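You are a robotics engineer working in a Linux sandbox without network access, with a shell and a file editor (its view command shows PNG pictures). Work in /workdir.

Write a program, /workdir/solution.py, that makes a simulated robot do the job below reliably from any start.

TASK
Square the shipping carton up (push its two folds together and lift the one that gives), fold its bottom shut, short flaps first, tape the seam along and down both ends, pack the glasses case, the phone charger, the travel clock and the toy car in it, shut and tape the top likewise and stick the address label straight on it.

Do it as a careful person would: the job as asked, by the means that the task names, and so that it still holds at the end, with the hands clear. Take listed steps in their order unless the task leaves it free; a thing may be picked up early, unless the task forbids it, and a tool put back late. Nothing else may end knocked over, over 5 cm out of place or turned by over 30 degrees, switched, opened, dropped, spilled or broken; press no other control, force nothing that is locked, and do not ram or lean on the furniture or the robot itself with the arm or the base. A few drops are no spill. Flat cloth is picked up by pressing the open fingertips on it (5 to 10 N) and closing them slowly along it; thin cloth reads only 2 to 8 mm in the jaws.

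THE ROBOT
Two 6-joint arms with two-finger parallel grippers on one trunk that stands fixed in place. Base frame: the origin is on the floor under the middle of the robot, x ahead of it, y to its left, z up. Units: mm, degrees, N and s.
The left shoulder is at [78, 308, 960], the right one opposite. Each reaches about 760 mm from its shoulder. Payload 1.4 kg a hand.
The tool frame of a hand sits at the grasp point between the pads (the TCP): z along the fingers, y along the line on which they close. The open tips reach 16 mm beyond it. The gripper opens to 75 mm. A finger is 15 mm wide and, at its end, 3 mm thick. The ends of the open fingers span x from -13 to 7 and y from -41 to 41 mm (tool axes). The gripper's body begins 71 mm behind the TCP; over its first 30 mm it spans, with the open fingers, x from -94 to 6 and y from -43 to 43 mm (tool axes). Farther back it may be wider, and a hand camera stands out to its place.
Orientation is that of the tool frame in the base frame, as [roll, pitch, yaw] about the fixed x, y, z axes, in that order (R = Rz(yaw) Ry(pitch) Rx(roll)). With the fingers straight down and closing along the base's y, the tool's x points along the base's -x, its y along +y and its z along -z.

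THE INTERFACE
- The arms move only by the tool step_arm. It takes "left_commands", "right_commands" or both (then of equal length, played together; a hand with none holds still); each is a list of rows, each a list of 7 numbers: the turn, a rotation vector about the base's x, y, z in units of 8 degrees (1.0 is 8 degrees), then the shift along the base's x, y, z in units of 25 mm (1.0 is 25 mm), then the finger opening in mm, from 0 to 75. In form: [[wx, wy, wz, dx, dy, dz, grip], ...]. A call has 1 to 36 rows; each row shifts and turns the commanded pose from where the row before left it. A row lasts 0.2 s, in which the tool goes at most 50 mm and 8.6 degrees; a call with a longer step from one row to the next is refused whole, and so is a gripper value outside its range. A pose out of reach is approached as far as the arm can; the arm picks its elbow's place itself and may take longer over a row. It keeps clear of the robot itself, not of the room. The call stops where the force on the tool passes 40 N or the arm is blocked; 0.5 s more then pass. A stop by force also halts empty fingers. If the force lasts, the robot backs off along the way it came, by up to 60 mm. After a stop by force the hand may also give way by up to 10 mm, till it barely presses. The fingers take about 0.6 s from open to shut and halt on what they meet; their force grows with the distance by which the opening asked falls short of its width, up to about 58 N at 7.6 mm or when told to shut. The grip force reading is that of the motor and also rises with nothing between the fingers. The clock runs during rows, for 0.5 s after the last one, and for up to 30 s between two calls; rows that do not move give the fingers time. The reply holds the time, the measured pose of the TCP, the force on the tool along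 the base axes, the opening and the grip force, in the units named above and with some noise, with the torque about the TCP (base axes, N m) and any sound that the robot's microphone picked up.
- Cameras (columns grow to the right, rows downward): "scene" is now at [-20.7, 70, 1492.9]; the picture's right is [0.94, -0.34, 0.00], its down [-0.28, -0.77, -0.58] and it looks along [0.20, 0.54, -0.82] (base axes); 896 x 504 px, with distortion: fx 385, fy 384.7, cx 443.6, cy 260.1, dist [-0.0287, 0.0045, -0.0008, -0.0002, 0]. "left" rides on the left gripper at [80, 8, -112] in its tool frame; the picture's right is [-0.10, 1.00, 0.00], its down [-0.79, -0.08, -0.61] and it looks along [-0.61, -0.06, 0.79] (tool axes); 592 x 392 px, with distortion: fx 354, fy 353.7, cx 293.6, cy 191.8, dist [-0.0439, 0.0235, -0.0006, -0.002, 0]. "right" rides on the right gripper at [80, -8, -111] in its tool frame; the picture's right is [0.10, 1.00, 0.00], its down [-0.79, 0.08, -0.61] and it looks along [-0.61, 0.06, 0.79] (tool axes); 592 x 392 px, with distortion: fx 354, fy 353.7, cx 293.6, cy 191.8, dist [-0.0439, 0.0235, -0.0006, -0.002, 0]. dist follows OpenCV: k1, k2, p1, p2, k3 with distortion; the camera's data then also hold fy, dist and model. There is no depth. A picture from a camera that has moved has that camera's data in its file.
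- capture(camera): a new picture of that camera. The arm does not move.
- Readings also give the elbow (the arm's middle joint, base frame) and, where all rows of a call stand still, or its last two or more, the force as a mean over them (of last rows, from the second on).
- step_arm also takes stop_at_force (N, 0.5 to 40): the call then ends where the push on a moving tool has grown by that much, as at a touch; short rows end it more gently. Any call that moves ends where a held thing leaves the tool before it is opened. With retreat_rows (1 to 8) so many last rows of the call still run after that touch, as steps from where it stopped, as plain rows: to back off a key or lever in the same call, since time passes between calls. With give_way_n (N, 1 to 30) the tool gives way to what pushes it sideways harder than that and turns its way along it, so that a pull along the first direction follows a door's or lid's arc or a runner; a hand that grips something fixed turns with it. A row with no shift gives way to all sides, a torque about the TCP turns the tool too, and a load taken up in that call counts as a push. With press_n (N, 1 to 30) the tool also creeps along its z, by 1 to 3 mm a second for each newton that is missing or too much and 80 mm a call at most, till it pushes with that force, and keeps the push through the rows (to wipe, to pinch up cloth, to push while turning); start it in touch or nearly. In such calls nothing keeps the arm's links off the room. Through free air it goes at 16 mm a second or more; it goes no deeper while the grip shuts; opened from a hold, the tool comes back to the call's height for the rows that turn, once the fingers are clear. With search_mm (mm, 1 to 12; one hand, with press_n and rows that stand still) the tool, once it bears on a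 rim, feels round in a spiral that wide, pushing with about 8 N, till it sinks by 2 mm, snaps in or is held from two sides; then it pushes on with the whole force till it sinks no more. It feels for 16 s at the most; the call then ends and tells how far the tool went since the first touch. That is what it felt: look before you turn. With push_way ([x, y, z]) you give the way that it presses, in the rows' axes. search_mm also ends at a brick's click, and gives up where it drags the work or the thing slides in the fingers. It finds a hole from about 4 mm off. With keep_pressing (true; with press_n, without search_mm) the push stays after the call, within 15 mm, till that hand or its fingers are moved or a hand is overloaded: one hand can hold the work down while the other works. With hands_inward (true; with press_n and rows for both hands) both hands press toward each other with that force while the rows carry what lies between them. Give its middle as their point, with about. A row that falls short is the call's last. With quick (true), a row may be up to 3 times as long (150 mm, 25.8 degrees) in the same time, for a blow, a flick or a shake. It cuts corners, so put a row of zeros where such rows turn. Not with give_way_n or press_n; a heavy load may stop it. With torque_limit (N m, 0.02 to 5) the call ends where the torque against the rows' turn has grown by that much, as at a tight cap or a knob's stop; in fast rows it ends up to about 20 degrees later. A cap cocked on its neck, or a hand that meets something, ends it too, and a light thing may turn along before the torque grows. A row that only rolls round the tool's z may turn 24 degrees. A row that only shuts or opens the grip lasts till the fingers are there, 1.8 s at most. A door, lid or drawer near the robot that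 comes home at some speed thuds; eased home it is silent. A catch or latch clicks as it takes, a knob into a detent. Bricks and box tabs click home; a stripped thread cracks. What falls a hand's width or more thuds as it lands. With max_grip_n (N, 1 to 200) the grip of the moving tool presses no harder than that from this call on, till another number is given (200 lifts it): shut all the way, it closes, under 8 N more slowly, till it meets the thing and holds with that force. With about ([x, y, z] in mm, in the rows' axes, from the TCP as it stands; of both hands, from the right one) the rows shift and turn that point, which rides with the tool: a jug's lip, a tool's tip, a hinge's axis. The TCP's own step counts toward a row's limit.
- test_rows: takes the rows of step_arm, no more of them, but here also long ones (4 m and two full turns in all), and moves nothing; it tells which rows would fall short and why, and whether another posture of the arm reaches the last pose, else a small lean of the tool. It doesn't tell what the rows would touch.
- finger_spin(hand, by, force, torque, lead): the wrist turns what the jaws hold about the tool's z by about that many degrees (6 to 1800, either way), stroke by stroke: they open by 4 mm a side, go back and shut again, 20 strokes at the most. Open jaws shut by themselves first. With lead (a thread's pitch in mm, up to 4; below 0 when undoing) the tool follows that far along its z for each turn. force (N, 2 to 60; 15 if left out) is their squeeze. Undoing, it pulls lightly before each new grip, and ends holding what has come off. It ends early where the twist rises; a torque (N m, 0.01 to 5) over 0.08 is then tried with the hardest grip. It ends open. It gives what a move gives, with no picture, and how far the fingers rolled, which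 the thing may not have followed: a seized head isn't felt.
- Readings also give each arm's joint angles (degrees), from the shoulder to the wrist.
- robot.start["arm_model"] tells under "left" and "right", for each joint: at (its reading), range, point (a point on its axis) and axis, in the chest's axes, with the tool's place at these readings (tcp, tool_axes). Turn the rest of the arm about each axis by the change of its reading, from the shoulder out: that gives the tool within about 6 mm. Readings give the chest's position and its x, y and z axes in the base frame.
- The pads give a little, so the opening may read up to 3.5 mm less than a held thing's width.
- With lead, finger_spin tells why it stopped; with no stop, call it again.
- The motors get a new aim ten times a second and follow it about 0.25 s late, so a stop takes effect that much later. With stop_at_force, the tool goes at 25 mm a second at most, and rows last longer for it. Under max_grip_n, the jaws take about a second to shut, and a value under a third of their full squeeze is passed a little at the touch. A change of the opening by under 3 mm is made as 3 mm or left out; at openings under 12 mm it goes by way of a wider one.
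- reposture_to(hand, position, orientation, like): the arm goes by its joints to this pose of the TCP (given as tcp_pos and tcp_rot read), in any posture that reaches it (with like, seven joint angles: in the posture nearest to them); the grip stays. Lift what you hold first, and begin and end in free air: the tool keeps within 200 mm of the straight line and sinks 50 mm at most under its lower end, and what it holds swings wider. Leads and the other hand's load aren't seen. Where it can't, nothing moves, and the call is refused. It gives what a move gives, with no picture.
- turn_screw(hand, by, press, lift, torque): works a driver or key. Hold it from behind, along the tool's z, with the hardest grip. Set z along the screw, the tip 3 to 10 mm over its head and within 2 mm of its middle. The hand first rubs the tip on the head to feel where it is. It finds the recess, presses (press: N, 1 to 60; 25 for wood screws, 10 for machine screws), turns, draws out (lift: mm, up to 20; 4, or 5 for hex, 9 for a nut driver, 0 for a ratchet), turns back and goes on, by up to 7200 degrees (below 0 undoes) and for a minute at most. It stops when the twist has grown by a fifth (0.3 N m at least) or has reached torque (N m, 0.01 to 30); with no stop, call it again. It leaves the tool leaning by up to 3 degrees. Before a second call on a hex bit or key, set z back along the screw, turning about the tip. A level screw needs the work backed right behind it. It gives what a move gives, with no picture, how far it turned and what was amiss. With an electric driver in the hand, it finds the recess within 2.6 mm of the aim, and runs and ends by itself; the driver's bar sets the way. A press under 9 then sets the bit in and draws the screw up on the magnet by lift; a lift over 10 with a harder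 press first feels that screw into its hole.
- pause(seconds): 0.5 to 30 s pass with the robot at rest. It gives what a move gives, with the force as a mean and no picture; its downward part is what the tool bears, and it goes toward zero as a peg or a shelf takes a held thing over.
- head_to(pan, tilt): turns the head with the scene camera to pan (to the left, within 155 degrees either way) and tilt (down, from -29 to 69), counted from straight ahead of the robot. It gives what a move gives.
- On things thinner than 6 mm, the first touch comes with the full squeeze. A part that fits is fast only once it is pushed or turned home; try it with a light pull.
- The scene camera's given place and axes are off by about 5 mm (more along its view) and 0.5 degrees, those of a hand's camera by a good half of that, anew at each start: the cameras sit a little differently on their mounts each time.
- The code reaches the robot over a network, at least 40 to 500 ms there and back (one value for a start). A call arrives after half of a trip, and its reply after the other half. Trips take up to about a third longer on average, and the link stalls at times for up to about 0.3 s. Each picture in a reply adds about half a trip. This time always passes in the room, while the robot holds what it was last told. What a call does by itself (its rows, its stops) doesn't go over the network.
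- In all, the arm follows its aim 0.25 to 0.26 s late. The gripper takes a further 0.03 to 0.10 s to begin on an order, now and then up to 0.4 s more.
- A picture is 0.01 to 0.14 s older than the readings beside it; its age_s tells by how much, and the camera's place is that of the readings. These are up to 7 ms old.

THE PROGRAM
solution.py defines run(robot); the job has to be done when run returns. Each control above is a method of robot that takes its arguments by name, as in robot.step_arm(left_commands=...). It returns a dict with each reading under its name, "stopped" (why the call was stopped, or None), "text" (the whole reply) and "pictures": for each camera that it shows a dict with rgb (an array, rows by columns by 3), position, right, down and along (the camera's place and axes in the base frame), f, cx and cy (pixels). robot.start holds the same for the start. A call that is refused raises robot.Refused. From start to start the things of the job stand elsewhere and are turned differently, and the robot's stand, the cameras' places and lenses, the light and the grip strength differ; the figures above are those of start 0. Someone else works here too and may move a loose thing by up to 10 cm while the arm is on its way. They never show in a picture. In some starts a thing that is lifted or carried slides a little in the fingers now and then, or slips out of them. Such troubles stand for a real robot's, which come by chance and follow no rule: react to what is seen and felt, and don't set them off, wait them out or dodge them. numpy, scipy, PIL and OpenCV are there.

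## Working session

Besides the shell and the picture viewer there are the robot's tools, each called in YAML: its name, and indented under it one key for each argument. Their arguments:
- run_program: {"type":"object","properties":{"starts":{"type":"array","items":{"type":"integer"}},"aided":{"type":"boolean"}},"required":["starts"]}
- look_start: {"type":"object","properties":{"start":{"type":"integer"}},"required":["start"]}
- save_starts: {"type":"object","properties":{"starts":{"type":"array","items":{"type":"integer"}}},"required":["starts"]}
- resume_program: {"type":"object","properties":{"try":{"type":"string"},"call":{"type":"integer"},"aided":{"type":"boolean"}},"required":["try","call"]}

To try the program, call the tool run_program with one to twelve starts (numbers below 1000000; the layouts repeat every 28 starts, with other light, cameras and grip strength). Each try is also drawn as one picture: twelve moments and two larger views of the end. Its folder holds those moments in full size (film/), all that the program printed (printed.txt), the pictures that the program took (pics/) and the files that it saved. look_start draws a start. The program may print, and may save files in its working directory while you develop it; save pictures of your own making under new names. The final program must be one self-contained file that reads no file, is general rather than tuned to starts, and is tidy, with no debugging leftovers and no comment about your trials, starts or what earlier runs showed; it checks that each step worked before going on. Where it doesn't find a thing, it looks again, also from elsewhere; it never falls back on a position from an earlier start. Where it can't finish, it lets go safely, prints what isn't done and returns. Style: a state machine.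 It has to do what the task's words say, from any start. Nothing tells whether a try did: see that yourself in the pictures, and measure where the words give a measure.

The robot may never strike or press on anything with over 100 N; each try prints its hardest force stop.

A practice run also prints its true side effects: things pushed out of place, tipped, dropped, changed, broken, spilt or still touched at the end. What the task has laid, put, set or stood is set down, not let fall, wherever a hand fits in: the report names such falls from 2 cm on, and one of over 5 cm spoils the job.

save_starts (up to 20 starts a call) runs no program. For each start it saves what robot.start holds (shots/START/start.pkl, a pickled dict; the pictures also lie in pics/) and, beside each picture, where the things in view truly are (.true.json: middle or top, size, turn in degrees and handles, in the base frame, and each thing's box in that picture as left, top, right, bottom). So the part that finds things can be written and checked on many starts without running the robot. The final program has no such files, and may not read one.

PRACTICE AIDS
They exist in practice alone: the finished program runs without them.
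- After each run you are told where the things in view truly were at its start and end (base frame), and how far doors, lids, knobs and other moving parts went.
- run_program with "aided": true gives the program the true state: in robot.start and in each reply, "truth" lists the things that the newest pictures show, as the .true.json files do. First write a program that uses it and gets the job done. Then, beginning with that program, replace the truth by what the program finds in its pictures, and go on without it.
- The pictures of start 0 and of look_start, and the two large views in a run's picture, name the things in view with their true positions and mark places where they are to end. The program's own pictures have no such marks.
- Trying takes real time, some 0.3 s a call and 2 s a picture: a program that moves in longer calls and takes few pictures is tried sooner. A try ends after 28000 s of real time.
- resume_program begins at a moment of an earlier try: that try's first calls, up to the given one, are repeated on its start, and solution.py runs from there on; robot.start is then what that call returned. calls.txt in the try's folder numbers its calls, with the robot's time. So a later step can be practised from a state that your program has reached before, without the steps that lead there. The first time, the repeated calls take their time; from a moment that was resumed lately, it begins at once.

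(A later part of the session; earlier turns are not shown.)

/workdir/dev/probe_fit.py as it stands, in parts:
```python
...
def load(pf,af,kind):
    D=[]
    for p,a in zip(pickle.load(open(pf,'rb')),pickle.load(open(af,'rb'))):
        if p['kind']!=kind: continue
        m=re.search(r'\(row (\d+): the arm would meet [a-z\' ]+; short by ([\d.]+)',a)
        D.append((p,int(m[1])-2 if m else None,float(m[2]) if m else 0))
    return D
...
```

```bash
cd /workdir && cat src/g_job.py src/z_run.py
```

```text
# ---------------------------------------------------------------- the job

PATIENCE = 5                                     # setbacks in a row, after which the job is given up


class Job:
    """The state machine. Each state looks, acts, checks what came of it and returns the next state."""

    def __init__(self, robot):
        self.robot = robot
        self.body = Body(robot)
        self.eyes = Eyes(robot, self.body)
        self.things = {}                         # what is on the table, by name
        self.intended = None                     # the carton as the step under way is to leave it
        self.gun_rest = None                     # where the tape gun belongs
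        self.strips = 0                          # of tape; a seam takes two
        self.packed = []
        self.label = None                        # as it lies on the carton
        self.smoothed = False
        self.setbacks = 0

    def run(self):
        state, in_a_row = self.next_state(), 0
        while state:
            if in_a_row >= PATIENCE or self.setbacks >= 5 * PATIENCE:
                return self.give_up()
            try:
                state()
                in_a_row, state = in_a_row * (state == self.recover), self.next_state()
            except (Setback, self.robot.Refused) as setback:
                print(f'{state.__name__}: {setback}')
                in_a_row, state, self.setbacks = in_a_row + 1, self.recover, self.setbacks + 1

    def next_state(self):
        """The first step that is not done yet."""
        if not self.things:
            return self.look_round
        carton = self.things['carton']
        due = ((self.calibrate, not self.eyes.calibrated),
               (self.square_up, carton.lying and carton.corner < 45),
               (self.tip_over, carton.lying or (self.strips == 2 and not any(carton.lower))),
               (self.pack, self.strips == 2 and len(self.packed) < len(GOODS)),
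               (self.fold_short_flaps, min(carton.upper[::2]) < 50),
               (self.fold_long_flaps, min(carton.upper[1::2]) < 33),
               (self.tape, self.strips < 4),
               (self.stick_label, not self.label),
               (self.smooth_label, not self.smoothed))
        return next((state for state, is_due in due if is_due), None)

    def not_done(self):
        carton = self.things.get('carton')
        steps = (('squaring the carton up', not carton or carton.corner < 45),
                 ('shutting and taping its bottom', self.strips < 2),
                 *((f'packing the {name}', name not in self.packed) for name in GOODS),
                 ('shutting and taping its top', self.strips < 4),
                 ('sticking the label on', not self.smoothed))
        return [step for step, is_open in steps if is_open]

    def obstacles(self, *spared):
        return sum((thing.bulk for name, thing in self.things.items() if name not in spared), TRUNK)

    def room(self, ways, *spared):
        return least(plan(self.body, self.obstacles('carton', *spared), ways))

    def plan(self, ways, *spared):
        chosen = plan(self.body, self.obstacles('carton', *spared), ways)
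        if least(chosen) < SCANT:
            raise Setback('the hands have no room')
        return chosen

    def gaps_round(self, carton, places):
        """At each place (x, y, yaw), how far the carton keeps from other things and its middle part from the edge."""
        table, obstacles = self.things['table'], self.obstacles('carton')
        outline = np.unique((replace(carton, centre=NONE, yaw=0).blocks.balls(45) / 5).round() * 5, axis=0)
        for place in places:
            balls = carried(outline, on_table(place), rot(Z, place[2]))
            yield min(obstacles.gaps(balls).min(), inside_edge(table, 0.55 * on_table(place) + 0.45 * balls[:, :3]))

    def best_spot(self, carton, steps, *spared):
        """Where the carton leaves the hands most room for the first of some steps, and if possible for the rest."""
        obstacles, rng = self.obstacles('carton', *spared), np.random.default_rng(self.setbacks)

        def merit(spot, gap=AMPLE):
            merits = (least(plan(self.body, obstacles, ways_at(spot), 3), 'merit') for ways_at in steps)
            first = min(next(merits), gap + 6, 20)
            later = [np.clip(one, -12, 16) for one in merits] if first > 0 else [-12] * len(steps[1:])
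            return first + 0.3 * sum(later)

        def rated(places, count):
            free = ((gap, place) for gap, place in zip(self.gaps_round(carton, places), places) if gap > SCANT)
            return [(merit(carton.at(place), gap) - norm((place - carton.place) / (60, 60, 25)) - 3, place)
                    for gap, place in itertools.islice(free, count)]

        spots = rated(rng.uniform((340, -200, -140), (600, 280, 10), (3000, 3)), 45) + [(merit(carton), carton.place)]
        for spread in (40, 25, 15, 8):
            spots = sorted(spots, key=lambda spot: -spot[0])[:spread // 8]
            centres = rng.choice([place for _, place in spots], 200)
            spots += rated(rng.normal(centres, (spread, spread, spread / 3)), 14)
        return carton.at(max(spots, key=lambda spot: spot[0])[1])

    def approach(self, **aims):
        for hand, aim in aims.items():
            self.body.arms[hand].grip = aim.grip
        self.body.travel(self.obstacles(), **aims)
        self.body.settle(*aims, tolerance=2)
        self.eyes.view()

    def put_back(self, hand):
        """Set what a hand holds down where it belongs."""
        arm = self.body.arms[hand]
        above, grasp = arm.load.way_back
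        self.approach(**{hand: above.by(grip=0)})
        self.body.go(step=6, **{hand: grasp.by(grip=0)})
        self.things[arm.load.thing.name], arm.load = arm.load.thing, Load()
        self.body.go(step=10, **{hand: [grasp.by(grip=0)] * 3 + [grasp, above]})

    def begin(self, ways):
        """Plan a step and bring the hands to its beginning; tell the rest of their paths."""
        paths = {hand: choice.aims for hand, choice in self.plan(ways).items()}
        self.approach(**{hand: path[0] for hand, path in paths.items()})
        return {hand: path[1:] for hand, path in paths.items()}

    def perform(self, ways, intended, lead=None):
        """Do something to the carton, and see what has become of it."""
        paths = self.begin(ways)
        self.intended = intended
        (lead or partial(self.body.go, step=8, turn=4))(**paths)
        return self.find_carton()

    def find_carton(self):
        """Look at the carton: first where it is meant to be and where it was, then ever more widely."""
        guesses, fits = [guess for guess in (self.intended, self.things['carton']) if guess], []
        self.body.travel(self.obstacles('carton') + guesses[0].blocks, **self.parked())
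        view = self.eyes.view()
        for radius, turn, enough in ((36, 12, 0.75), (110, 42, 0.55), (200, 90, 0.5)):
            fits += [match_carton(view, guess, radius, turn) for guess in guesses]
            carton, share = max(fits, key=lambda fit: evidence(view, cardboard(view), fit[0].blocks))
            if share > enough:
                self.things['carton'], self.intended = carton, None
                return carton
        raise Setback('the carton is not to be seen')

    def parked(self, *hands):
        return {hand: self.body.arms[hand].posture(PARKED) for hand in hands or HANDS}

    def look_closely(self, name, hand):
        """Look at a thing from just above it; if it is not there, look for it from farther off."""
        for _ in range(3):
            thing = self.things[name]
            self.begin(peering(hand, thing.blocks.centre[0], self.things['carton']))
            view = self.eyes.view(hand)
            score, thing = search(view, thing, CUES[name](view), [thing.centre], 21, thing.yaw + np.arange(-30, 31, 6), 3)
            if score > 0.45:
                self.things[name] = thing
                return view
            self.park()
            view = self.eyes.view()
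            self.things[name] = search(view, thing, CUES[name](view), [thing.centre], 130, range(0, 360, 8), 4)[1]
        raise Setback(f'the {name} is not to be seen')

    def shift_carton(self, goal):
        """Take the carton to a goal, or by one hold to a place from which that is easier."""
        carton, rng = self.things['carton'], np.random.default_rng(self.setbacks)

        def is_free(begin, end):
            gaps = list(self.gaps_round(carton, np.linspace(begin, end, 9)))
            return min(gaps) >= min(gaps[0] - 2, SCANT)

        def way_left(place):
            return norm((goal.place - place) * (1, 1, 3)) + 300 * (not is_free(place, goal.place))

        shares = rng.uniform(0, 1, (150, 1))
        places = goal.place + shares * (carton.place - goal.place + rng.normal(0, (60, 60, 10), (150, 3)))
        places = [place for place in (goal.place, *places)
                  if abs(place[2] - carton.yaw) <= 100 and is_free(carton.place, place)]
        for place in sorted(places, key=way_left)[::3]:
            stop = replace(carton, corner=goal.corner).at(place)
            ways = means_of_moving(carton, stop)
            if ways and self.room(ways) >= SCANT:
                return self.perform(ways, stop)
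        raise Setback('the hands cannot shift the carton')

    def make_room(self, steps, *spared):
        """Shift the carton, if need be, to where the hands have room for the next steps; tell where it is then."""
        def room(spot):
            return self.room(steps[0](spot), *spared)

        carton = self.things['carton']
        if room(carton) < ENOUGH:
            goal = self.best_spot(carton, steps, *spared)
            wanted = np.clip(room(goal) - 3, SCANT, ENOUGH - 1)
            for _ in range(5):
                if room(carton) >= wanted or norm((goal.place - carton.place) * (1, 1, 2)) < 3:
                    break
                carton = self.shift_carton(goal)
        return carton

    def park(self, *hands):
        self.body.travel(self.obstacles(), **self.parked(*hands))

    def viewpoints(self, hand, target, distances, tilt):
        """Free postures in which a hand's camera looks at a point."""
        arm, rng, postures = self.body.arms[hand], np.random.default_rng(0), []
        for _ in range(500):
            R = rot(heading(rng.uniform(0, 360)), rng.uniform(0, tilt)) @ axes(-Z, heading(rng.uniform(0, 360)))
            R = R @ axes(CLEAR_SIGHT, X).T
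            postures.append(arm.joints(Aim(target, R, CAMERA_AT + CLEAR_SIGHT * rng.uniform(*distances))))
        postures = np.array(postures)
        free = self.body.clearance(self.obstacles(), **{hand: postures}).min(axis=1) > 40
        return postures[free & (joint_room(postures) > 8)]

    def look_round(self):
        self.robot.head_to(pan=self.robot.start['head pan, tilt'][0], tilt=52)
        self.park()
        view = self.eyes.view()
        self.things = {name: thing for name, (score, thing) in survey(view).items()}

    def calibrate(self):
        carton, shots = self.things['carton'], [('scene', self.eyes.raw('scene'))]
        for hand in HANDS:
            postures, chosen = self.viewpoints(hand, carton.centre, (250, 370), 45), []
            for _ in range(10):
                unlike = [norm((postures - q) * (1, 1, 1, 1, 1.5, 0.6)) for q in chosen or [postures.mean(axis=0)]]
                chosen.append(postures[np.min(unlike, axis=0).argmax()])
            for q in sorted(chosen, key=lambda q: q[5]):
                self.body.travel(self.obstacles(), **{hand: self.body.arms[hand].posture(q)})
                shots.append((hand, self.eyes.raw(hand)))
            self.park(hand)
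        self.things['carton'], shares = self.eyes.calibrate(shots, carton)
        view = self.eyes.view()
        for name in self.things.keys() - {'carton'}:
            thing = self.things[name]
            self.things[name] = search(view, thing, CUES[name](view), [thing.centre], 30, thing.yaw + vec(-2, 0, 2), 3)[1]
        self.gun_rest = self.things['gun']

    def square_up(self):
        ways_at = partial(squaring, table=self.things['table'], obstacles=self.obstacles('carton'))
        carton, body = self.make_room([ways_at, lambda spot: tipping(spot.opened(75))]), self.body
        (aside, lean, twist), stance = (choice.numbers for choice in self.plan(ways_at(carton)).values())
        u, v, _ = carton.R.T

        def hold_down(first_depth, depth, *attitude):
            body.reach(left=pin(carton, first_depth, aside, *attitude).by(left_level), step=8, tolerance=0.9)
            body.reach(left=pin(carton, depth, aside, *attitude).by(left_level), step=5, tolerance=0.9)
            body.go(left=body.left.aim.by(-Z * 3, push=PIN + v * 2))

        def swing(corners, force):
            body.go(step=7, right=[on_fold(carton, corner, force, *stance).by(right_level) for corner in corners])

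        before, beside = pin(carton, -14, aside), on_fold(carton, 0, 0, *stance).by(u * 16)
        self.approach(left=before.by(Z * 25), right=beside.by(Z * 25))
        levels = body.feel(-Z, left=before.by(-Z * BOARD), right=beside.by(-Z * 2))
        left_level, right_level = levels['left'] + Z * 3.3, levels['right'] + Z
        body.reach(right=beside.by(right_level))
        if carton.corner < 5:
            hold_down(-14, 5)
            swing((0, 5, 15, 22), 4)
            swing((12, 5, 0), 1)
            body.go(right=beside.by(right_level))
            body.go(left=body.left.aim.by(Z * 5 - v * 5, push=NONE))
        hold_down(0, lean / 4 + 2, lean, twist)
        self.intended = carton.opened(78)
        swing((0, 5, 15, 35), 4)
        self.eyes.view('left'), self.eyes.view('right'), self.eyes.view()
        swing(range(45, 151, 15), 2.5)
        body.go(step=6, right=[on_fold(carton, corner, 0, *stance).by(u * (150 - corner) * 0.4)
                               for corner in range(150, 70, -15)])
        body.go(step=8, left=[body.left.aim.by(Z * 8, push=NONE), pin(carton, -10, aside, lean, twist).by(Z * 30)])
        if self.find_carton().corner < 45:
            raise Setback('the carton has fallen flat again')

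    def tip_over(self):
        carton = self.make_room([tipping, lambda spot: (folding_short if spot.lying else tipping)(spot.tipped())])
        if self.perform(tipping(carton), replace(carton, corner=90).tipped()).lying == carton.lying:
            raise Setback('the carton has not turned over')

    def fold_short_flaps(self):
        carton = self.things['carton']
        if abs(carton.corner - 90) > 3:
            carton = self.shift_carton(self.best_spot(replace(carton, corner=90), [folding_short]))
        carton = self.make_room([folding_short, lambda spot: folding_long(with_flaps(spot, short=84)), taping])
        if abs(carton.corner - 90) > 3:
            raise Setback('the carton is out of square')
        carton = self.perform(folding_short(carton), with_flaps(replace(carton, corner=90), short=84), self.body.insist)
        if min(carton.upper[::2]) < 50:
            raise Setback('a short flap still stands up')

    def fold_long_flaps(self):
        carton = self.make_room([folding_long, taping])
        carton = self.perform(folding_long(carton), with_flaps(carton, long=46), self.body.insist)
        if min(carton.upper[1::2]) < 33:
            raise Setback('a long flap still stands up')

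    def take_gun(self):
        """Pick the tape gun up; tell how its handle sits in the jaws."""
        body = self.body
        self.look_closely('gun', 'left')
        above, grasp = self.plan(fetching(self.things['gun']), 'gun')['left'].aims
        way_back = self.plan(fetching(self.gun_rest), 'gun')['left'].aims
        self.approach(left=above)
        self.eyes.view('left')
        body.reach(left=grasp, step=12)
        body.set_grip(left=0)
        if not 15 < body.left.width < 30:
            raise Setback('the hand has missed the tape gun')
        seat = handle_end(self.eyes.view('left'))
        del self.things['gun']
        body.left.load = replace(GUN, thing=self.gun_rest, way_back=way_back)
        body.go(left=above.by(grip=0), step=8)
        return seat

    def tape(self):
        carton, body = self.make_room([taping]), self.body
        seat = self.take_gun()
        self.begin(taping(carton))
        droop = handle_end(self.eyes.view('left')) - seat
        if not -3 < droop < 8:
            raise Setback('the tape gun has slid in the fingers')
        gun, holder = (choice.aims for choice in self.plan(taping(carton, droop)).values())
        self.intended = with_flaps(carton, short=90, long=90)
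        body.go(right=holder[1:5], step=6)
        body.reach(left=gun[5], step=8)
        body.go(left=gun[6:], right=holder[6:], step=6, turn=3)
        self.park('right')
        self.put_back('left')
        carton = self.find_carton()
        if min(carton.upper[1::2]) < 78:
            raise Setback('the tape does not hold the flaps')
        carton, view = with_flaps(carton, short=90, long=90), self.eyes.view()
        self.things['carton'] = carton
        on_top = tape_shows(view, on_seam(carton, np.arange(-95, 6, 10)[:, None], 0), carton.R[:, 1])
        on_end = tape_shows(view, on_seam(carton, -LENGTH / 2 - BOARD, np.arange(-35, -14, 5)[:, None]), carton.R[:, 1])
        if not on_top.all() or on_end.mean() < 0.5:
            raise Setback('the tape has not stuck all the way')
        self.strips += 1
        if self.strips % 2:
            self.things['carton'] = carton.end_for_end()

    def pack(self):
        body = self.body
        waiting = [name for name in GOODS if name not in self.packed]
        name = waiting[0]

        def ways_at(spot, k=0):
            others = sum((self.things[other].bulk for other in waiting[k + 1:]), self.things['tray'].bulk)
            return packing(spot, self.things[waiting[k]], others, self.packed + waiting[:k])

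        def check_hold():
            if abs(body.right.width - GOODS[name].width) > 9:
                raise Setback(f'the {name} is not in the hand')

        view = self.look_closely(name, 'right')
        if name == 'charger':
            self.things[name] = max((self.things[name].moved(NONE, turn) for turn in (0, 180)), key=partial(prong_lines, view))
        carton = self.make_room([partial(ways_at, k=k) for k in range(len(waiting))], 'tray', *waiting)
        hover, pick, place, within, above = self.plan(ways_at(carton), 'tray', *waiting)['right'].aims
        self.approach(right=hover)
        self.eyes.view('right')
        body.reach(right=pick, step=12)
        body.set_grip(GENTLE, right=0)
        check_hold()
        good = self.things.pop(name)
        body.right.load = Load(0.7, place.at, carried(good.bulk.balls(15), -pick.tcp @ pick.R, pick.R.T), good, (hover, pick))
        body.go(right=pick.by(Z * 25, grip=0), step=10)
        self.approach(right=above.by(grip=0))
        self.eyes.view('right')
        body.go(right=[within.by(grip=0), place.by(grip=0)], step=10, rest=2)
        check_hold()
        if body.right.miss()[2] > 15:
            raise Setback('the hand does not get down into the carton')
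        body.right.load = Load()
        self.packed.append(name)
        body.set_grip(right=body.right.width + 11)
        body.go(right=[within.by(grip=None), above.by(grip=None)], step=14)
        self.find_carton()

    def stick_label(self):
        body, label = self.body, self.things['label']
        if dot(self.things['feeder'].centre - label.centre, label.R[:, 1]) < 0:
            self.things['label'] = label = label.moved(NONE, 180)
        carton = self.make_room([partial(labelling, label=label)], 'label')
        self.look_closely('label', 'right')
        chosen = self.plan(labelling(carton, self.things['label']), 'label')
        (before, hold, lifted, above, laid, away), (waiting, *_, press) = chosen['right'].aims, chosen['left'].aims
        self.approach(right=before)
        body.reach(right=hold, step=8)
        body.set_grip(right=0)
        label = self.things.pop('label')
        body.right.load = Load(0, NONE, carried(label.blocks.balls(15), -hold.tcp @ hold.R, hold.R.T), label, (lifted, hold))
        body.go(right=lifted, step=4)
        self.approach(right=above)
        self.eyes.view('right')
        body.reach(right=above.by(Z * -25), step=6, tolerance=2)
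        body.go(right=laid, step=6)
        self.eyes.view()
        self.approach(left=waiting)
        body.go(left=[press.by(Z * 6, push=NONE), press], step=8)
        body.right.load = Load()
        body.go(right=[laid.by(grip=away.grip), away], step=4)
        body.go(left=waiting)
        carton = self.find_carton()
        view = self.eyes.view()
        score, self.label = scan(view, whiteness(view), label_on(carton, 0, 0), 80, carton.yaw + np.arange(45, 136, 3), 3)

    def smooth_label(self):
        self.perform(smoothing(self.label), None)
        self.smoothed = True

    def recover(self):
        """Get the hands free and clear, and see how things stand."""
        for hand, arm in self.body.arms.items():
            if arm.load.weight and arm.width < 8:
                self.things[arm.load.thing.name] = replace(arm.load.thing, centre=on_table(arm.here().point))
                arm.load = Load()
            if not arm.load.thing and arm.width > arm.grip + 1:
                self.body.move(**{hand: arm.here().by(grip=min(75, arm.width + 25))})
        self.body.back_off(self.obstacles())
        for hand, arm in self.body.arms.items():
            if arm.load.thing:
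                self.park(OTHER[hand])
                self.put_back(hand)
        if self.things:
            self.find_carton()

    def give_up(self):
        with suppress(Setback, self.robot.Refused):
            self.recover()
        for hand, arm in self.body.arms.items():
            if arm.load.thing:
                self.body.set_down(hand)
        self.body.back_off(self.obstacles())
        print('Not done:', ', '.join(self.not_done()))
def run(robot):
    job = Job(robot)
    job.run()
```

```bash
cd /workdir && cat src/d_sight.py; cat dev/hooks.py dev/build.py
```

```text
# ---------------------------------------------------------------- sight

class View:
    """A picture, its camera's place, and the parts of the robot that hide some of it."""

    def __init__(self, picture, screens):
        self.light = np.log(cv2.GaussianBlur(np.asarray(picture['rgb'], np.float32), (0, 0), 0.7) + 8)
        self.p = vec(*picture['position'])
        self.R = axes(vec(*picture['along']), vec(*picture['right']))
        self.K = np.array([[picture['f'], 0, picture['cx']], [0, picture.get('fy', picture['f']), picture['cy']],
                           [0, 0, 1]], float)
        self.distortion = vec(*picture.get('dist', [0] * 5))
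        self.screens = screens[(screens[:, :3] - self.p) @ self.R[:, 2] > 40 + screens[:, 3]]

    def moved(self, shift, turn):
        """The same view from a camera shifted and turned; what hides things near the camera goes along."""
        view = copy.copy(self)
        view.p, view.R = self.p + shift, turn @ self.R
        view.screens = carried(self.screens - (*self.p, 0), view.p, turn)
        return view

    def project(self, points):
        local = (points - self.p) @ self.R
        depth = np.maximum(local[..., 2], 1)
        x, y = local[..., 0] / depth, local[..., 1] / depth
        square = np.minimum(x * x + y * y, 3)
        k1, k2, p1, p2, k3 = self.distortion
        scale = 1 + square * (k1 + square * (k2 + square * k3)) + 2 * np.clip(p1 * y + p2 * x, -0.1, 0.1)
        return np.stack([self.K[0, 0] * (x * scale + p2 * square) + self.K[0, 2],
                         self.K[1, 1] * (y * scale + p1 * square) + self.K[1, 2]], axis=-1)

    def shows(self, points, margin=0.03):
        """Which points are in the picture and not behind the robot."""
        pixels, distance = self.project(points), norm(points - self.p)
        centres = self.screens[:, :3] - self.p
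        along = np.clip(unit(points - self.p) @ centres.T, 0, distance[..., None])
        aside = dot(centres, centres) - 2 * along * (unit(points - self.p) @ centres.T) + along ** 2
        hidden = (aside < (self.screens[:, 3] + margin * norm(centres)) ** 2).any(axis=-1)
        return ~hidden & (pixels > 3).all(axis=-1) & (pixels < vec(*self.light.shape[1::-1]) - 4).all(axis=-1)

    def hidden(self):
        """A mask of the pixels that the robot may hide."""
        mask = np.zeros(self.light.shape[:2], np.uint8)
        for *centre, radius in self.screens:
            ring = axes(centre - self.p, Y)[:, :2] @ [cos(np.arange(0, 360, 30)), sin(np.arange(0, 360, 30))]
            cv2.fillPoly(mask, [self.project(centre + ring.T * (radius + 0.025 * norm(centre - self.p))).astype(np.int32)], 1)
        return mask > 0


def sample(image, pixels):
    """An image's values at these pixels, with its channels last."""
    flat = pixels.reshape(-1, pixels.shape[-2], 2).astype(np.float32)
    parts = [cv2.remap(image, flat[k:k + 30000], None, cv2.INTER_LINEAR, borderMode=cv2.BORDER_REPLICATE)
             for k in range(0, len(flat), 30000)]
    return np.concatenate(parts).reshape(pixels.shape[:-1] + (-1,))


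def contrast(inside, outside):
    """With one channel, how much higher the inside is; with more, how much it differs."""
    step = inside - outside
    return step[..., 0] if step.shape[-1] == 1 else norm(step)


class Outline:
    """Points on those edges of some blocks that a view shows against something farther off."""

    def __init__(self, view, blocks, spacing, covers=Blocks()):
        index, local, along = blocks.edge_points(spacing)
        points = blocks.world(index, local)
        rays, distance = unit(points - view.p), norm(points - view.p)
        aside = unit(cross(rays, blocks.world(index, local + along) - points))
        one, other = (blocks.depths(view.p, unit(rays + sign * aside / distance[:, None])) - distance
                      for sign in (0.3, -0.3))
        keep = (np.minimum(one, other) > -4) & (np.minimum(one, other) < 12) & (np.maximum(one, other) > 25)
        keep &= covers.depths(view.p, rays) > distance - 2
        self.index, self.local, self.along = index[keep], local[keep], along[keep]
        self.outward = (aside * np.sign(one - other)[:, None])[keep]

    def points(self, blocks):
        return blocks.world(self.index, self.local)

    def normals(self, view, blocks):
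        """The way out of the outline at each point, in the picture."""
        pixels = view.project(self.points(blocks))
        normals = unit(view.project(blocks.world(self.index, self.local + self.along)) - pixels)[:, ::-1] * (1, -1)
        return normals * np.sign(dot(view.project(self.points(blocks) + self.outward) - pixels, normals))[:, None]


def find_edges(cue, pixels, normals, reach):
    """How far along each normal the clearest edge of the cue lies, and how clear it is."""
    steps = np.arange(-reach - 1.5, reach + 1.6, 0.5)
    profile = sample(cue, pixels[:, None] + normals[:, None] * steps[:, None])
    strength = contrast(profile[:, :-4], profile[:, 4:])
    steps = steps[2:-2]
    best = np.clip((strength * (1 - 0.5 * (steps / (reach + 1)) ** 2)).argmax(axis=1), 1, len(steps) - 2)
    before, peak, after = (strength[np.arange(len(best)), best + k] for k in (-1, 0, 1))
    between = np.clip(0.5 * (before - after) / np.minimum(before - 2 * peak + after, -1e-6), -1, 1)
    return steps[best] + 0.5 * between, peak


def fit_edges(model, cues, spread, reaches, spacing=6.0, covers=Blocks()):
    """The changes to a model that lay its outlines on the cues' edges, and each view's share of points that fit.

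    model(changes) gives a view and some blocks for each cue; spread is how large each change may well be.
    """
    changes = np.zeros(len(spread))
    for reach in reaches:
        scene = model(changes)
        outlines = [Outline(view, blocks, spacing, covers) for view, blocks in scene]
        found = []
        for (view, blocks), outline, cue in zip(scene, outlines, cues):
            points, normals = outline.points(blocks), outline.normals(view, blocks)
            found.append((normals, view.shows(points), *find_edges(cue, view.project(points), normals, reach)))
        normals, shown, offsets, strength = map(np.concatenate, zip(*found))
        places = [dot(normals, np.concatenate([view.project(outline.points(blocks))
                                               for (view, blocks), outline in zip(model(changes + nudge), outlines)]))
                  for nudge in np.vstack([0 * spread, np.diag(0.01 * spread)])]
        slopes = (places[1:] - places[0]).T / (0.01 * spread)
        step, noise = np.zeros(len(spread)), max(0.6, reach / 4)
        for _ in range(6):
            weights = shown * np.clip(2 * strength - 0.6, 0, 1) / (noise ** 2 + (offsets - slopes @ step) ** 2)
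            step = np.linalg.solve((slopes.T * weights) @ slopes + np.diag(spread ** -2.0),
                                   (slopes.T * weights) @ offsets - changes / spread ** 2)
        changes = changes + step
    return changes, [(shown & (abs(offsets) < 1.5) & (strength > 0.4)).sum() / max(shown.sum(), 0.25 * len(shown))
                     for _, shown, offsets, strength in found]


def scan(view, cue, thing, radius, yaws, stride=5.0):
    """The place within a radius, and the yaw among those given, at which a thing's outline shows best."""
    ticks = np.arange(-(radius // stride), radius // stride + 1) * stride
    shifts = np.stack(np.meshgrid(ticks, ticks, [0]), axis=-1).reshape(-1, 1, 3)
    open_view = 1 - view.hidden().astype(np.float32)
    best = (-np.inf, thing)
    for yaw in yaws:
        turned = thing.moved(NONE, yaw - thing.yaw)
        blocks = turned.blocks
        outline = Outline(view, blocks, max(7.0, blocks.half.max() / 8))
        points = outline.points(blocks)
        aside = outline.normals(view, blocks) * (1.2 + 0.6 * stride * view.K[0, 0] / norm(thing.centre - view.p))
        pixels = view.project(points + shifts)
        clear = np.clip(contrast(sample(cue, pixels - aside), sample(cue, pixels + aside)), -0.5, 1.3)
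        seen = sample(open_view, pixels)[..., 0]
        scores = dot(np.tanh(clear), seen) / np.maximum(seen.sum(axis=1), 0.75 * len(points))
        if scores.max() > best[0]:
            best = (scores.max(), turned.moved(shifts[scores.argmax(), 0]))
    return best


def evidence(view, cue, blocks):
    """The length of outline that shows where these blocks have it, less the length that does not.

    Edges that lie on each other in the picture count once.
    """
    outline = Outline(view, blocks, 8.0)
    points = outline.points(blocks)
    pixels = view.project(points)
    strength = find_edges(cue, pixels, outline.normals(view, blocks), 1.5)[1]
    crowding = np.exp(-(norm(pixels - pixels[:, None]) / 6) ** 2).sum(axis=1)
    return 16 * dot((np.tanh(strength) - 0.55) / crowding, view.shows(points))


def blobs(view, cue, height, size, count=4):
    """The places at some height over the table where the cue stands out most over a patch of this size."""
    grid = np.stack(np.meshgrid(np.arange(-100, 1000, 5.0), np.arange(-900, 900, 5.0), [height]), axis=-1)[:, :, 0]
    pixels = view.project(grid)
    inside = (pixels > 0).all(axis=-1) & (pixels < view.light.shape[1::-1]).all(axis=-1)
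    plan = sample(cue, pixels)[..., 0]
    plan = (cv2.GaussianBlur(plan, (0, 0), size / 20) - cv2.GaussianBlur(plan, (0, 0), size / 9)) * inside
    peaks = plan * (plan == cv2.dilate(plan, np.ones((9, 9))))
    return grid.reshape(-1, 3)[np.argsort(-peaks, axis=None)[:count]]


class Eyes:
    """The three cameras, with the faults of their mounts."""

    def __init__(self, robot, body):
        self.robot, self.body = robot, body
        self.faults = {camera: np.zeros(6) for camera in ('scene', *HANDS)}
        self.calibrated = False

    def raw(self, camera):
        """A view placed as the robot reads it, with the posture of the arm that carries the camera."""
        picture = self.robot.capture(camera=camera)['pictures'][camera]
        arms = self.body.arms
        screens = [arm.nominal.balls(arm.q, arm.width) if hand == camera else arm.balls(arm.q)
                   for hand, arm in arms.items()]
        view = View(picture, np.vstack(screens))
        return (view, arms[camera].reading, arms[camera].q) if camera in arms else (view,)

    @staticmethod
    def corrected(faults, chain, view, reading=None, q=None):
        """A raw view, placed where its camera truly was."""
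        shift, turn = NONE, np.eye(3)
        if reading:
            p, R = chain.pose(q)
            turn = R @ reading[1].T
            shift = p + turn @ (view.p - reading[0]) - view.p
        view = view.moved(shift, turn)
        view.p, view.R = view.p + view.R @ faults[:3], view.R @ from_rotvec(faults[3:])
        return view

    def view(self, camera='scene'):
        chain = self.body.arms[camera].chain if camera in HANDS else None
        return self.corrected(self.faults[camera], chain, *self.raw(camera))

    def calibrate(self, shots, thing):
        """Find the faults of arms and cameras from raw views of one thing; tell where it is and how each view fits."""
        arm_spread = [1, 0.4, 0.4, 1.3, 1.8, 2.2, 4, 3, 3, 0.6, 0.5, 2.5, 2.5, 3, 0.25, 0.25, 0.2]
        spread = vec(*arm_spread, *arm_spread, 5, 5, 8, 0.5, 0.5, 0.5, 15, 15, 3)

        def unpack(changes):
            chains = {hand: Chain(hand, changes[k:k + 11]) for hand, k in zip(HANDS, (0, 17))}
            faults = {'left': changes[11:17], 'right': changes[28:34], 'scene': changes[34:40]}
            return chains, faults, thing.moved(vec(*changes[40:42], 0), changes[42])

        def model(changes):
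            chains, faults, placed = unpack(changes)
            blocks = placed.blocks
            return [(self.corrected(faults[camera], chains.get(camera), *shot), blocks) for camera, shot in shots]

        cues = [brownness(shot[0]) for _, shot in shots]
        changes, shares = fit_edges(model, cues, spread, (50, 35, 20, 10, 5, 3, 3), spacing=8)
        chains, self.faults, placed = unpack(changes)
        for hand, arm in self.body.arms.items():
            q = arm.joints(arm.aim)
            arm.chain = chains[hand]
            arm.aim = arm.posture(q)
        self.calibrated = True
        return placed, shares


# Cues: images in which a thing stands out from its surroundings by about 1.

def brownness(view):
    return (view.light[..., 0] - view.light[..., 2]) / 0.3


def red_tint(view):
    tint = view.light[..., 0] - view.light[..., 1]
    return tint - np.median(tint)


def redness(view):
    return np.clip(red_tint(view) - 0.25, 0, 0.5) / 0.35


def leather(view):
    tint = cv2.GaussianBlur(red_tint(view), (0, 0), 1)
    near_red = cv2.dilate((tint > 0.6).astype(np.float32), np.ones((7, 7)))
    return np.clip(tint, 0, 0.3) / 0.2 * (1 - near_red)


def tealness(view):
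    return np.clip(-red_tint(view), 0, 0.5) / 0.3


def whiteness(view):
    return view.light.min(axis=2) / 0.25


def darkness(view):
    return -view.light[..., 0] / 0.6


def colour(view):
    return view.light / 0.25


def cardboard(view):
    return np.dstack([1.4 * brownness(view), view.light[..., 1] / 0.4])
# appended to the sources in development builds: logging, saving and resuming
import pickle,time,traceback,os
np.set_printoptions(precision=1,suppress=True,linewidth=220)
class Dev: truth=None; log=None; n=0; t=0; T={}; job=None; shots=None; tn={}
def say(*a):
    if Dev.log is None: Dev.log=open('log.txt','w')
    print(*[('%.1f'%x if isinstance(x,float) else x) for x in a],file=Dev.log,flush=True)
class Spy:
    def __init__(s,robot): s.r=robot; s.start=robot.start; s.Refused=robot.Refused
    def __getattr__(s,name):
        def call(**k):
            Dev.n+=1; r=getattr(s.r,name)(**k); Dev.t=r.get('time_s',Dev.t); Dev.truth=r.get('truth')
            for t in r.get('truth') or []: n=t['name'].replace('shipping carton','C'); Dev.T[n]=t; Dev.tn[n]=Dev.n
            odd=[l[:260] for l in r['text'].split('\n') if l and not l.startswith(('taken','stops so far','time_s','chest','head p','left joints allow','right joints allow')+tuple(h+'_'+k for h in HANDS for k in ('tcp','force:','wrist','width','gripper_f','joint','elbow','mean')))]
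            if odd: say('  >>',Dev.n,*odd)
            if name=='capture':
                Dev.shots=Dev.shots or open('shots.pkl','wb'); c=k['camera']
                pickle.dump((Dev.n,c,dict(r['pictures'][c],rgb=cv2.imencode('.png',np.asarray(r['pictures'][c]['rgb'],np.uint8))[1]),freeze(),r.get('truth'),[f.name for f in traceback.extract_stack()[-9:-2]],Dev.state),Dev.shots); Dev.shots.flush()
            return r
        return call
def freeze():
    j=Dev.job; return dict(arms=j.body.arms,eyes={k:v for k,v in j.eyes.__dict__.items() if k not in('robot','body')},job={k:v for k,v in j.__dict__.items() if k not in('robot','body','eyes')})
def thaw(j,d):
    for h in HANDS: j.body.arms[h].__dict__.update(d['arms'][h].__dict__)
    j.eyes.__dict__.update(d['eyes']); j.__dict__.update(d['job'])
def truth():
    T={n:t for n,t in Dev.T.items() if Dev.tn[n]==Dev.n}
    return ' '.join('%s=%.0f'%(''.join('k' if w=='back' else w[0] for w in n.split()[1:]),t['now']) for n,t in sorted(T.items()) if 'now' in t and abs(t['now'])>2.5 and abs(t['now']-90.5)>1.5 and n not in('C back wall','C left wall'))+(' C=%d,%d,%d/%d/%d'%(*T['C']['centre'],T['C']['yaw'],T['C']['tilt']) if 'C' in T else '')+''.join(' %s=%s'%(n,{k:v for k,v in t.items() if k not in('name','box','handles')}) for n,t in T.items() if 'tape' in n and 'gun' not in n)+gun_error(T)+''.join(' %s=%d,%d,%d/%d/%d'%(n.split()[1],*t['centre'],t['yaw'],t['tilt']) for n,t in T.items() if n in('glasses case','phone charger','travel clock','toy car','address label') and Dev.state in('pack','stick_label','smooth_label') and moved(n,t))
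def moved(n,t,last={}):
    m=norm(last.get(n,NONE)-t['centre'])>1; last[n]=vec(*t['centre']); return m
def gun_error(T):
    a=Dev.job.body.left; t=T.get('red tape gun')
    if not t or a.load.weight!=5.4: return ''
    h=a.here(-GUN_HOLD@GUN_AXES); return ' G%s'%((t['centre']-h.point-(h.R@GUN_AXES.T)[:,2]*29)).round()
_move=Body.move
def move(self,left=None,right=None,**k):
    st=[f.name for f in traceback.extract_stack()[-7:-1] if f.name!='move']; P=[[p] if isinstance(p,Aim) else list(p or []) for p in (left,right)]; left,right=P
    if max(map(len,P))>1 and 'follow' not in st and any(n in st for n in FILM):
        for i in range(max(map(len,P))):
            r=move(self,*[p and p[min(i,len(p)-1)] for p in P],**k)
            if r: break
        return r
    r=_move(self,left,right,**k)
    if 'follow' not in st and 'settle' not in st:
        say('%d %s'%(Dev.n,[n for n in st if n not in('go','reach')][-1][:4]),*['%s %d,%d,%d p%.0f w%.0f'%(a.hand[0],*a.miss().round(),norm(a.aim.push),a.width) for a,p in zip(self.arms.values(),(left,right)) if p],truth())
        if FILM and any(n in st for n in FILM): [self.robot.capture(camera=c) for c in ('scene','right','left') if c=='scene' or c in FILM]
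    return r
Body.move=move
_corr=Arm.correct; _settle=Body.settle
def corr(a): Dev.sl.append('%s%.1f'%(a.hand[0],norm(a.miss()))); _corr(a)
def settle(b,*h,**k):
    Dev.sl=[]; _settle(b,*h,**k); print(Dev.n,Dev.state,*Dev.sl,'=',*['%.1f'%norm(b.arms[x].miss()) for x in h],file=open('settle.txt','a'))
Arm.correct=corr; Body.settle=settle; Dev.state=''
def tell(c): return '(%.0f %.0f %.1f) %s c%.0f %s'%(*c.centre[:2],c.yaw,'LS'[not c.lying],c.corner,np.round(c.upper).astype(int))
_match=match_carton
def match_carton(view,g,*a):
    c,sh=_match(view,g,*a); e=''
    if Dev.tn.get('C')==Dev.n: k=1 if any(c.lower) else 3; e='err %s %.1f'%(((c.flap(k).hinge+c.flap(k,-1).hinge)/2-Dev.T['C']['centre']).round(),c.yaw-Dev.T['C']['yaw'])
    say('  seen',Dev.n,tell(g),'->',tell(c),'%.2f'%sh,e,truth().split(' C=')[0]); return c,sh
_search=search
def search(view,t,*a,**k):
    sc,f=_search(view,t,*a,**k)
    if Dev.n>50: say('  found',Dev.n,t.name,'%.2f'%sc,(f.centre-t.centre)[:2],'%.0f'%(f.yaw-t.yaw))
    return sc,f
_he=handle_end
def handle_end(v): r=_he(v); say('  handle',float(r)); return r
_ts=tape_shows
def tape_shows(*a): r=_ts(*a); say('  tape',''.join('.#'[int(x)] for x in r)); return r
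def brief(ch): return ' '.join('%s %.0f/%.0f %s'%(h[0],c.room,c.merit,c.numbers.round().astype(int)) for h,c in ch.items())
def spy(cls,name,show):
    f=getattr(cls,name)
    def g(*a,**k): r=f(*a,**k); say('  '+name,show(r)); return r
    setattr(cls,name,g)
spy(Job,'plan',brief); spy(Body,'feel',lambda r:[round(float(v.sum()),1) for v in r.values()])
def register():
    import sys,types
    m=sys.modules.setdefault('prog',types.ModuleType('prog'))
    for c in (Chain,Arm,Aim,Load,Thing,Carton,Blocks,View,Flap): c.__module__='prog'; setattr(m,c.__name__,c)
register()
def run(robot):
    robot=Spy(robot)
    if 'left_tcp_pos' not in robot.start: robot.start=robot.pause(seconds=0.5)
    job=Dev.job=Job(robot); state=job.look_round
    if RESUME:
        n,name,d=pickle.load(open(RESUME,'rb')); thaw(job,d); Dev.n+=n; exec(SET); state=getattr(job,FIRST or name,None) or job.next_state()
    fails=0
    while state and state.__name__ not in STOP:
        Dev.state=state.__name__; pickle.dump((Dev.n,state.__name__,freeze()),open('s%04d_%s.pkl'%(Dev.n,state.__name__),'wb')); say('==',state.__name__,Dev.n,'t',Dev.t,'cpu',time.process_time())
        try: state(); fails*=state==job.recover; state=job.next_state()
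        except Exception as e:
            say(traceback.format_exc()[-700:] if not isinstance(e,Setback) else 'SETBACK %s %s'%(e,[f.name for f in traceback.extract_tb(e.__traceback__)][1:])); print(Dev.n,state.__name__,str(e)[:50]); fails+=1; job.setbacks+=1; state=job.recover
            if fails>=STRICT or not isinstance(e,Setback): return
    name=state.__name__ if state else 'end'; pickle.dump((Dev.n,name,freeze()),open('s%04d_%s.pkl'%(Dev.n,name),'wb')); say('== stop',name,Dev.n,Dev.t)
    try: 'extra' in globals() and extra(job)
    except Exception as e: say(traceback.format_exc()[-700:]); print('extra failed',e)
# build.py final | build.py [STOP=a,b] [FILM=a,b] [RESUME=runs/x/sNNNN_state.pkl] [FIRST=state] [STRICT=0] [X=dev/extra.py]
import sys,glob
src='\n\n'.join(open(f).read() for f in sorted(glob.glob('/workdir/src/*.py')))
src=src.replace('\n\n\n    # ---','\n\n    # ---')
if sys.argv[1:]!=['final']:
    o=dict(a.split('=',1) for a in sys.argv[1:])
    src+='\nSTOP=%r; FILM=%r; RESUME=%r; FIRST=%r; STRICT=%s\n'%(o.get('STOP','').split(','),[f for f in o.get('FILM','').split(',') if f],o.get('RESUME') and '/workdir/'+glob.glob(o['RESUME'])[0],o.get('FIRST'),o.get('STRICT','1'))
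    src+='SET=%r\n'%o.get('SET','')+open('/workdir/dev/hooks.py').read()+(open(o['X']).read() if 'X' in o else '')
compile(src,'solution.py','exec'); open('/workdir/solution.py','w').write(src)
```

```bash
cd /workdir && cat solution.py | cut -c1-260 | tail -40; cp solution.py dev/probe081.py; python3 -c "
import pickle
a=pickle.load(open('runs/081_start27/answers.pkl','rb')); print(len(a)); 
for x in a[:3]: print(str(x)[:700])
P,park=pickle.load(open('runs/probes3.pkl','rb')); print(len(P),{k:(getattr(v,'shape',v)) for k,v in P[0].items()})
"
```

```text
import pickle
def run(robot):
    f=open('log.txt','w'); out=[]
    def show(tag,r):
        print(tag,r['time_s'],r['left_tcp_pos'],r['left_force'],r['right_tcp_pos'],r['right_force'],r['stopped'],[l for l in r['text'].split('\n') if 'reach' in l or 'command' in l],file=f,flush=True); return r
    try:
        P,park=pickle.load(open('/workdir/runs/probes3.pkl','rb')); like=[-5,-30,0,80,50,90,0]
        robot.step_arm(**{h+'_commands':[[0,0,0,0,0,0,0]]*4 for h in park})
        for p in P:
            if p['L']:
                for h in (p['M'],p['S']): robot.reposture_to(hand=h,position=park[h][0],orientation=park[h][1],like=like)
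                r=robot.reposture_to(hand=p['S'],position=p['L'][0],orientation=p['L'][1],like=like); print(p['L'][0],r[p['S']+'_tcp_pos'],file=f)
            out.append((robot.test_rows(**p['rows'])['text'],r[p['S']+'_joint angles']))
    except Exception as e: print(str(e)[:200])
    pickle.dump(out,open('answers.pkl','wb'))
    try:
        row=lambda x,y,z:[0,0,0,x/25,y/25,z/25,0]
        for h in park: robot.reposture_to(hand=h,position=park[h][0],orientation=park[h][1],like=like)
        show('home',robot.reposture_to(hand='left',position=[380,100,800],orientation=[180,0,180],like=like))
        show('same',robot.reposture_to(hand='left',position=[380,100,800],orientation=[180,0,180],like=like))
        show('still',robot.step_arm(left_commands=[row(0,0,0)]*3))
        show('up',robot.step_arm(left_commands=[row(0,0,20)]*3))
        show('down',robot.step_arm(left_commands=[row(0,0,-20)]*3))
        for z in (780,772,765,755,745,765,800):
            try: show(z,robot.reposture_to(hand='left',position=[380,100,z],orientation=[180,0,180],like=like))
            except Exception as e: print(z,str(e)[:300],file=f)
        show('press',robot.step_arm(left_commands=[row(0,0,-5)]*12))
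        for z in (745,765,800):
            try: show(z,robot.reposture_to(hand='left',position=[380,100,z],orientation=[180,0,180],like=like))
            except Exception as e: print(z,str(e)[:300],file=f)
    except Exception as e: print(str(e)[:200])
644
('right hand would fall short: row 35, 36 (row 35: the arm would meet the other arm; short by 6.0 mm and 0.0 degrees; no clear posture reaches the last pose from here; it does with the tool turned by [8.0, 11.0, 6.0] degrees about the base axes)', [17.9, 29.7, 0.0, 77.7, 57.8, 89.8, -9.5])
('right hand would fall short: row 19, 20, 21, 22, 23, 24, 25, 26, 27, 28, 29, 30, 31, 32, 33, 34, 35, 36 (row 19: the arm would meet the other arm; short by 3.0 mm and 0.0 degrees; no clear posture reaches the last pose from here)', [17.9, 29.7, 0.0, 77.7, 57.8, 89.8, -9.5])
('right hand would fall short: row 29, 30, 31, 32, 33, 34, 35, 36 (row 29: the arm would meet the other arm; short by 6.0 mm and 0.0 degrees; no clear posture reaches the last pose from here; it does with the tool turned by [3.0, -15.0, -1.0] degrees about the base axes)', [17.9, 29.7, 0.0, 77.7, 57.8, 89.8, -9.5])
644 {'S': 'left', 'M': 'right', 'L': ([462.36432494005135, 177.12056104474317, 928.6495767631781], [177.66451705382696, 13.840546266928891, 151.83853401390704]), 'qs': (6,), 'Q': (28, 6), 'rows': {'right_commands': [[1.623931269553949, 0.830517669966964, 1.1995166229863397, 1.845219083663128, 2.516521260985146, -1.4312739308642903, 0.0], [1.4721596658571328, 1.1685824943641197, 1.0214954823797746, 1.0422080439972934, 2.9310863230042448, -1.5817216976566033, 0.0], [1.2313733121625439, 1.4695972768371681, 0.8490944231061326, 0.19484820958326737, 3.105446733666353, -1.6911308285294036, 0.0], [0.9134123841474322, 1.7117536053167548, 0.6867993567028206,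 -0.6294766623472878, 3.0508930642738306, -1.770391802557051, 0.0], [0.5354765620165897, 1.8773178655688985, 0.5386246867595003, -1.3773373438330099, 2.7943661868107763, -1.8305318254922804, 0.0], [0.11870095565812043, 1.9539128075674568, 0.4079865166915279, -2.0109604746347625, 2.3706910218492583, -1.8807233441989957, 0.0], [-0.31355443138036476, 1.9353077556832652, 0.29759808859472686, -2.5063017514428996, 1.8161327829083995, -1.9265852731180166, 0.0], [-0.7375358998889745, 1.8216628872701313, 0.20939061871575207, -2.848907012445317, 1.1647081598805267, -1.9690463912845508, 0.0], [0.0, 0.0, 0.0, 0.04745731982690472, 0.1134731157586907, 0.10233110375082105, 0.0], [0.0, 0.0, 0.0, 0.04745731982690472, 0.11347311575868957, 0.1023311037508256, 0.0], [0.0, 0.0, 0.0, 0.04745731982690586, 0.1134731157586907, 0.10233110375082105, 0.0], [0.0, 0.0, 0.0, 0.04745731982690472, 0.1134731157586907, 0.1023311037508256, 0.0], [0.0, 0.0, 0.0, 0.04745731982690472, 0.11347311575868957, 0.10233110375082105, 0.0], [0.0, 0.0, 0.0, 0.04745731982690472, 0.1134731157586907, 0.1023311037508256, 0.0], [0.0, 0.0, 0.0, 0.04745731982690472, 0.1134731157586907, 0.10233110375082105, 0.0], [0.0, 0.0, 0.0, 0.04745731982690586, 0.11347311575868957, 0.10233110375082105, 0.0], [0.0, 0.0, 0.0, 0.04745731982690472, 0.1134731157586907, 0.1023311037508256, 0.0], [0.0, 0.0, 0.0, 0.04745731982690472, 0.1134731157586907, 0.10233110375082105, 0.0], [0.0, 0.0, 0.0, 0.04745731982690472, 0.11347311575868957, 0.1023311037508256, 0.0], [0.0, 0.0, 0.0, 0.04745731982690586, 0.1134731157586907, 0.10233110375082105, 0.0], [0.0, 0.0, 0.0, 0.04745731982690472, 0.1134731157586907, 0.1023311037508256, 0.0], [0.0, 0.0, 0.0, 0.04745731982690472, 0.1134731157586907, 0.10233110375082105, 0.0], [0.0, 0.0, 0.0, 0.04745731982690472, 0.11347311575868957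, 0.10233110375082105, 0.0], [0.0, 0.0, 0.0, 0.04745731982690472, 0.1134731157586907, 0.1023311037508256, 0.0], [0.0, 0.0, 0.0, 0.04745731982690586, 0.11347311575868957, 0.10233110375082105, 0.0], [0.0, 0.0, 0.0, 0.04745731982690472, 0.1134731157586907, 0.1023311037508256, 0.0], [0.0, 0.0, 0.0, 0.04745731982690472, 0.1134731157586907, 0.10233110375082105, 0.0], [0.0, 0.0, 0.0, 0.04745731982690472, 0.1134731157586907, 0.1023311037508256, 0.0], [0.0, 0.0, 0.0, 0.04745731982690586, 0.11347311575868957, 0.10233110375082105, 0.0], [0.0, 0.0, 0.0, 0.04745731982690472, 0.1134731157586907, 0.10233110375082105, 0.0], [0.0, 0.0, 0.0, 0.04745731982690472, 0.11347311575868957, 0.1023311037508256, 0.0], [0.0, 0.0, 0.0, 0.04745731982690472, 0.1134731157586907, 0.10233110375082105, 0.0], [0.0, 0.0, 0.0, 0.04745731982690472, 0.1134731157586907, 0.1023311037508256, 0.0], [0.0, 0.0, 0.0, 0.04745731982690586, 0.1134731157586907, 0.10233110375082105, 0.0], [0.0, 0.0, 0.0, 0.04745731982690472, 0.1134731157586907, 0.1023311037508256, 0.0], [0.0, 0.0, 0.0, 0.04745731982690472, 0.11347311575868957, 0.10233110375082105, 0.0]]}}
```

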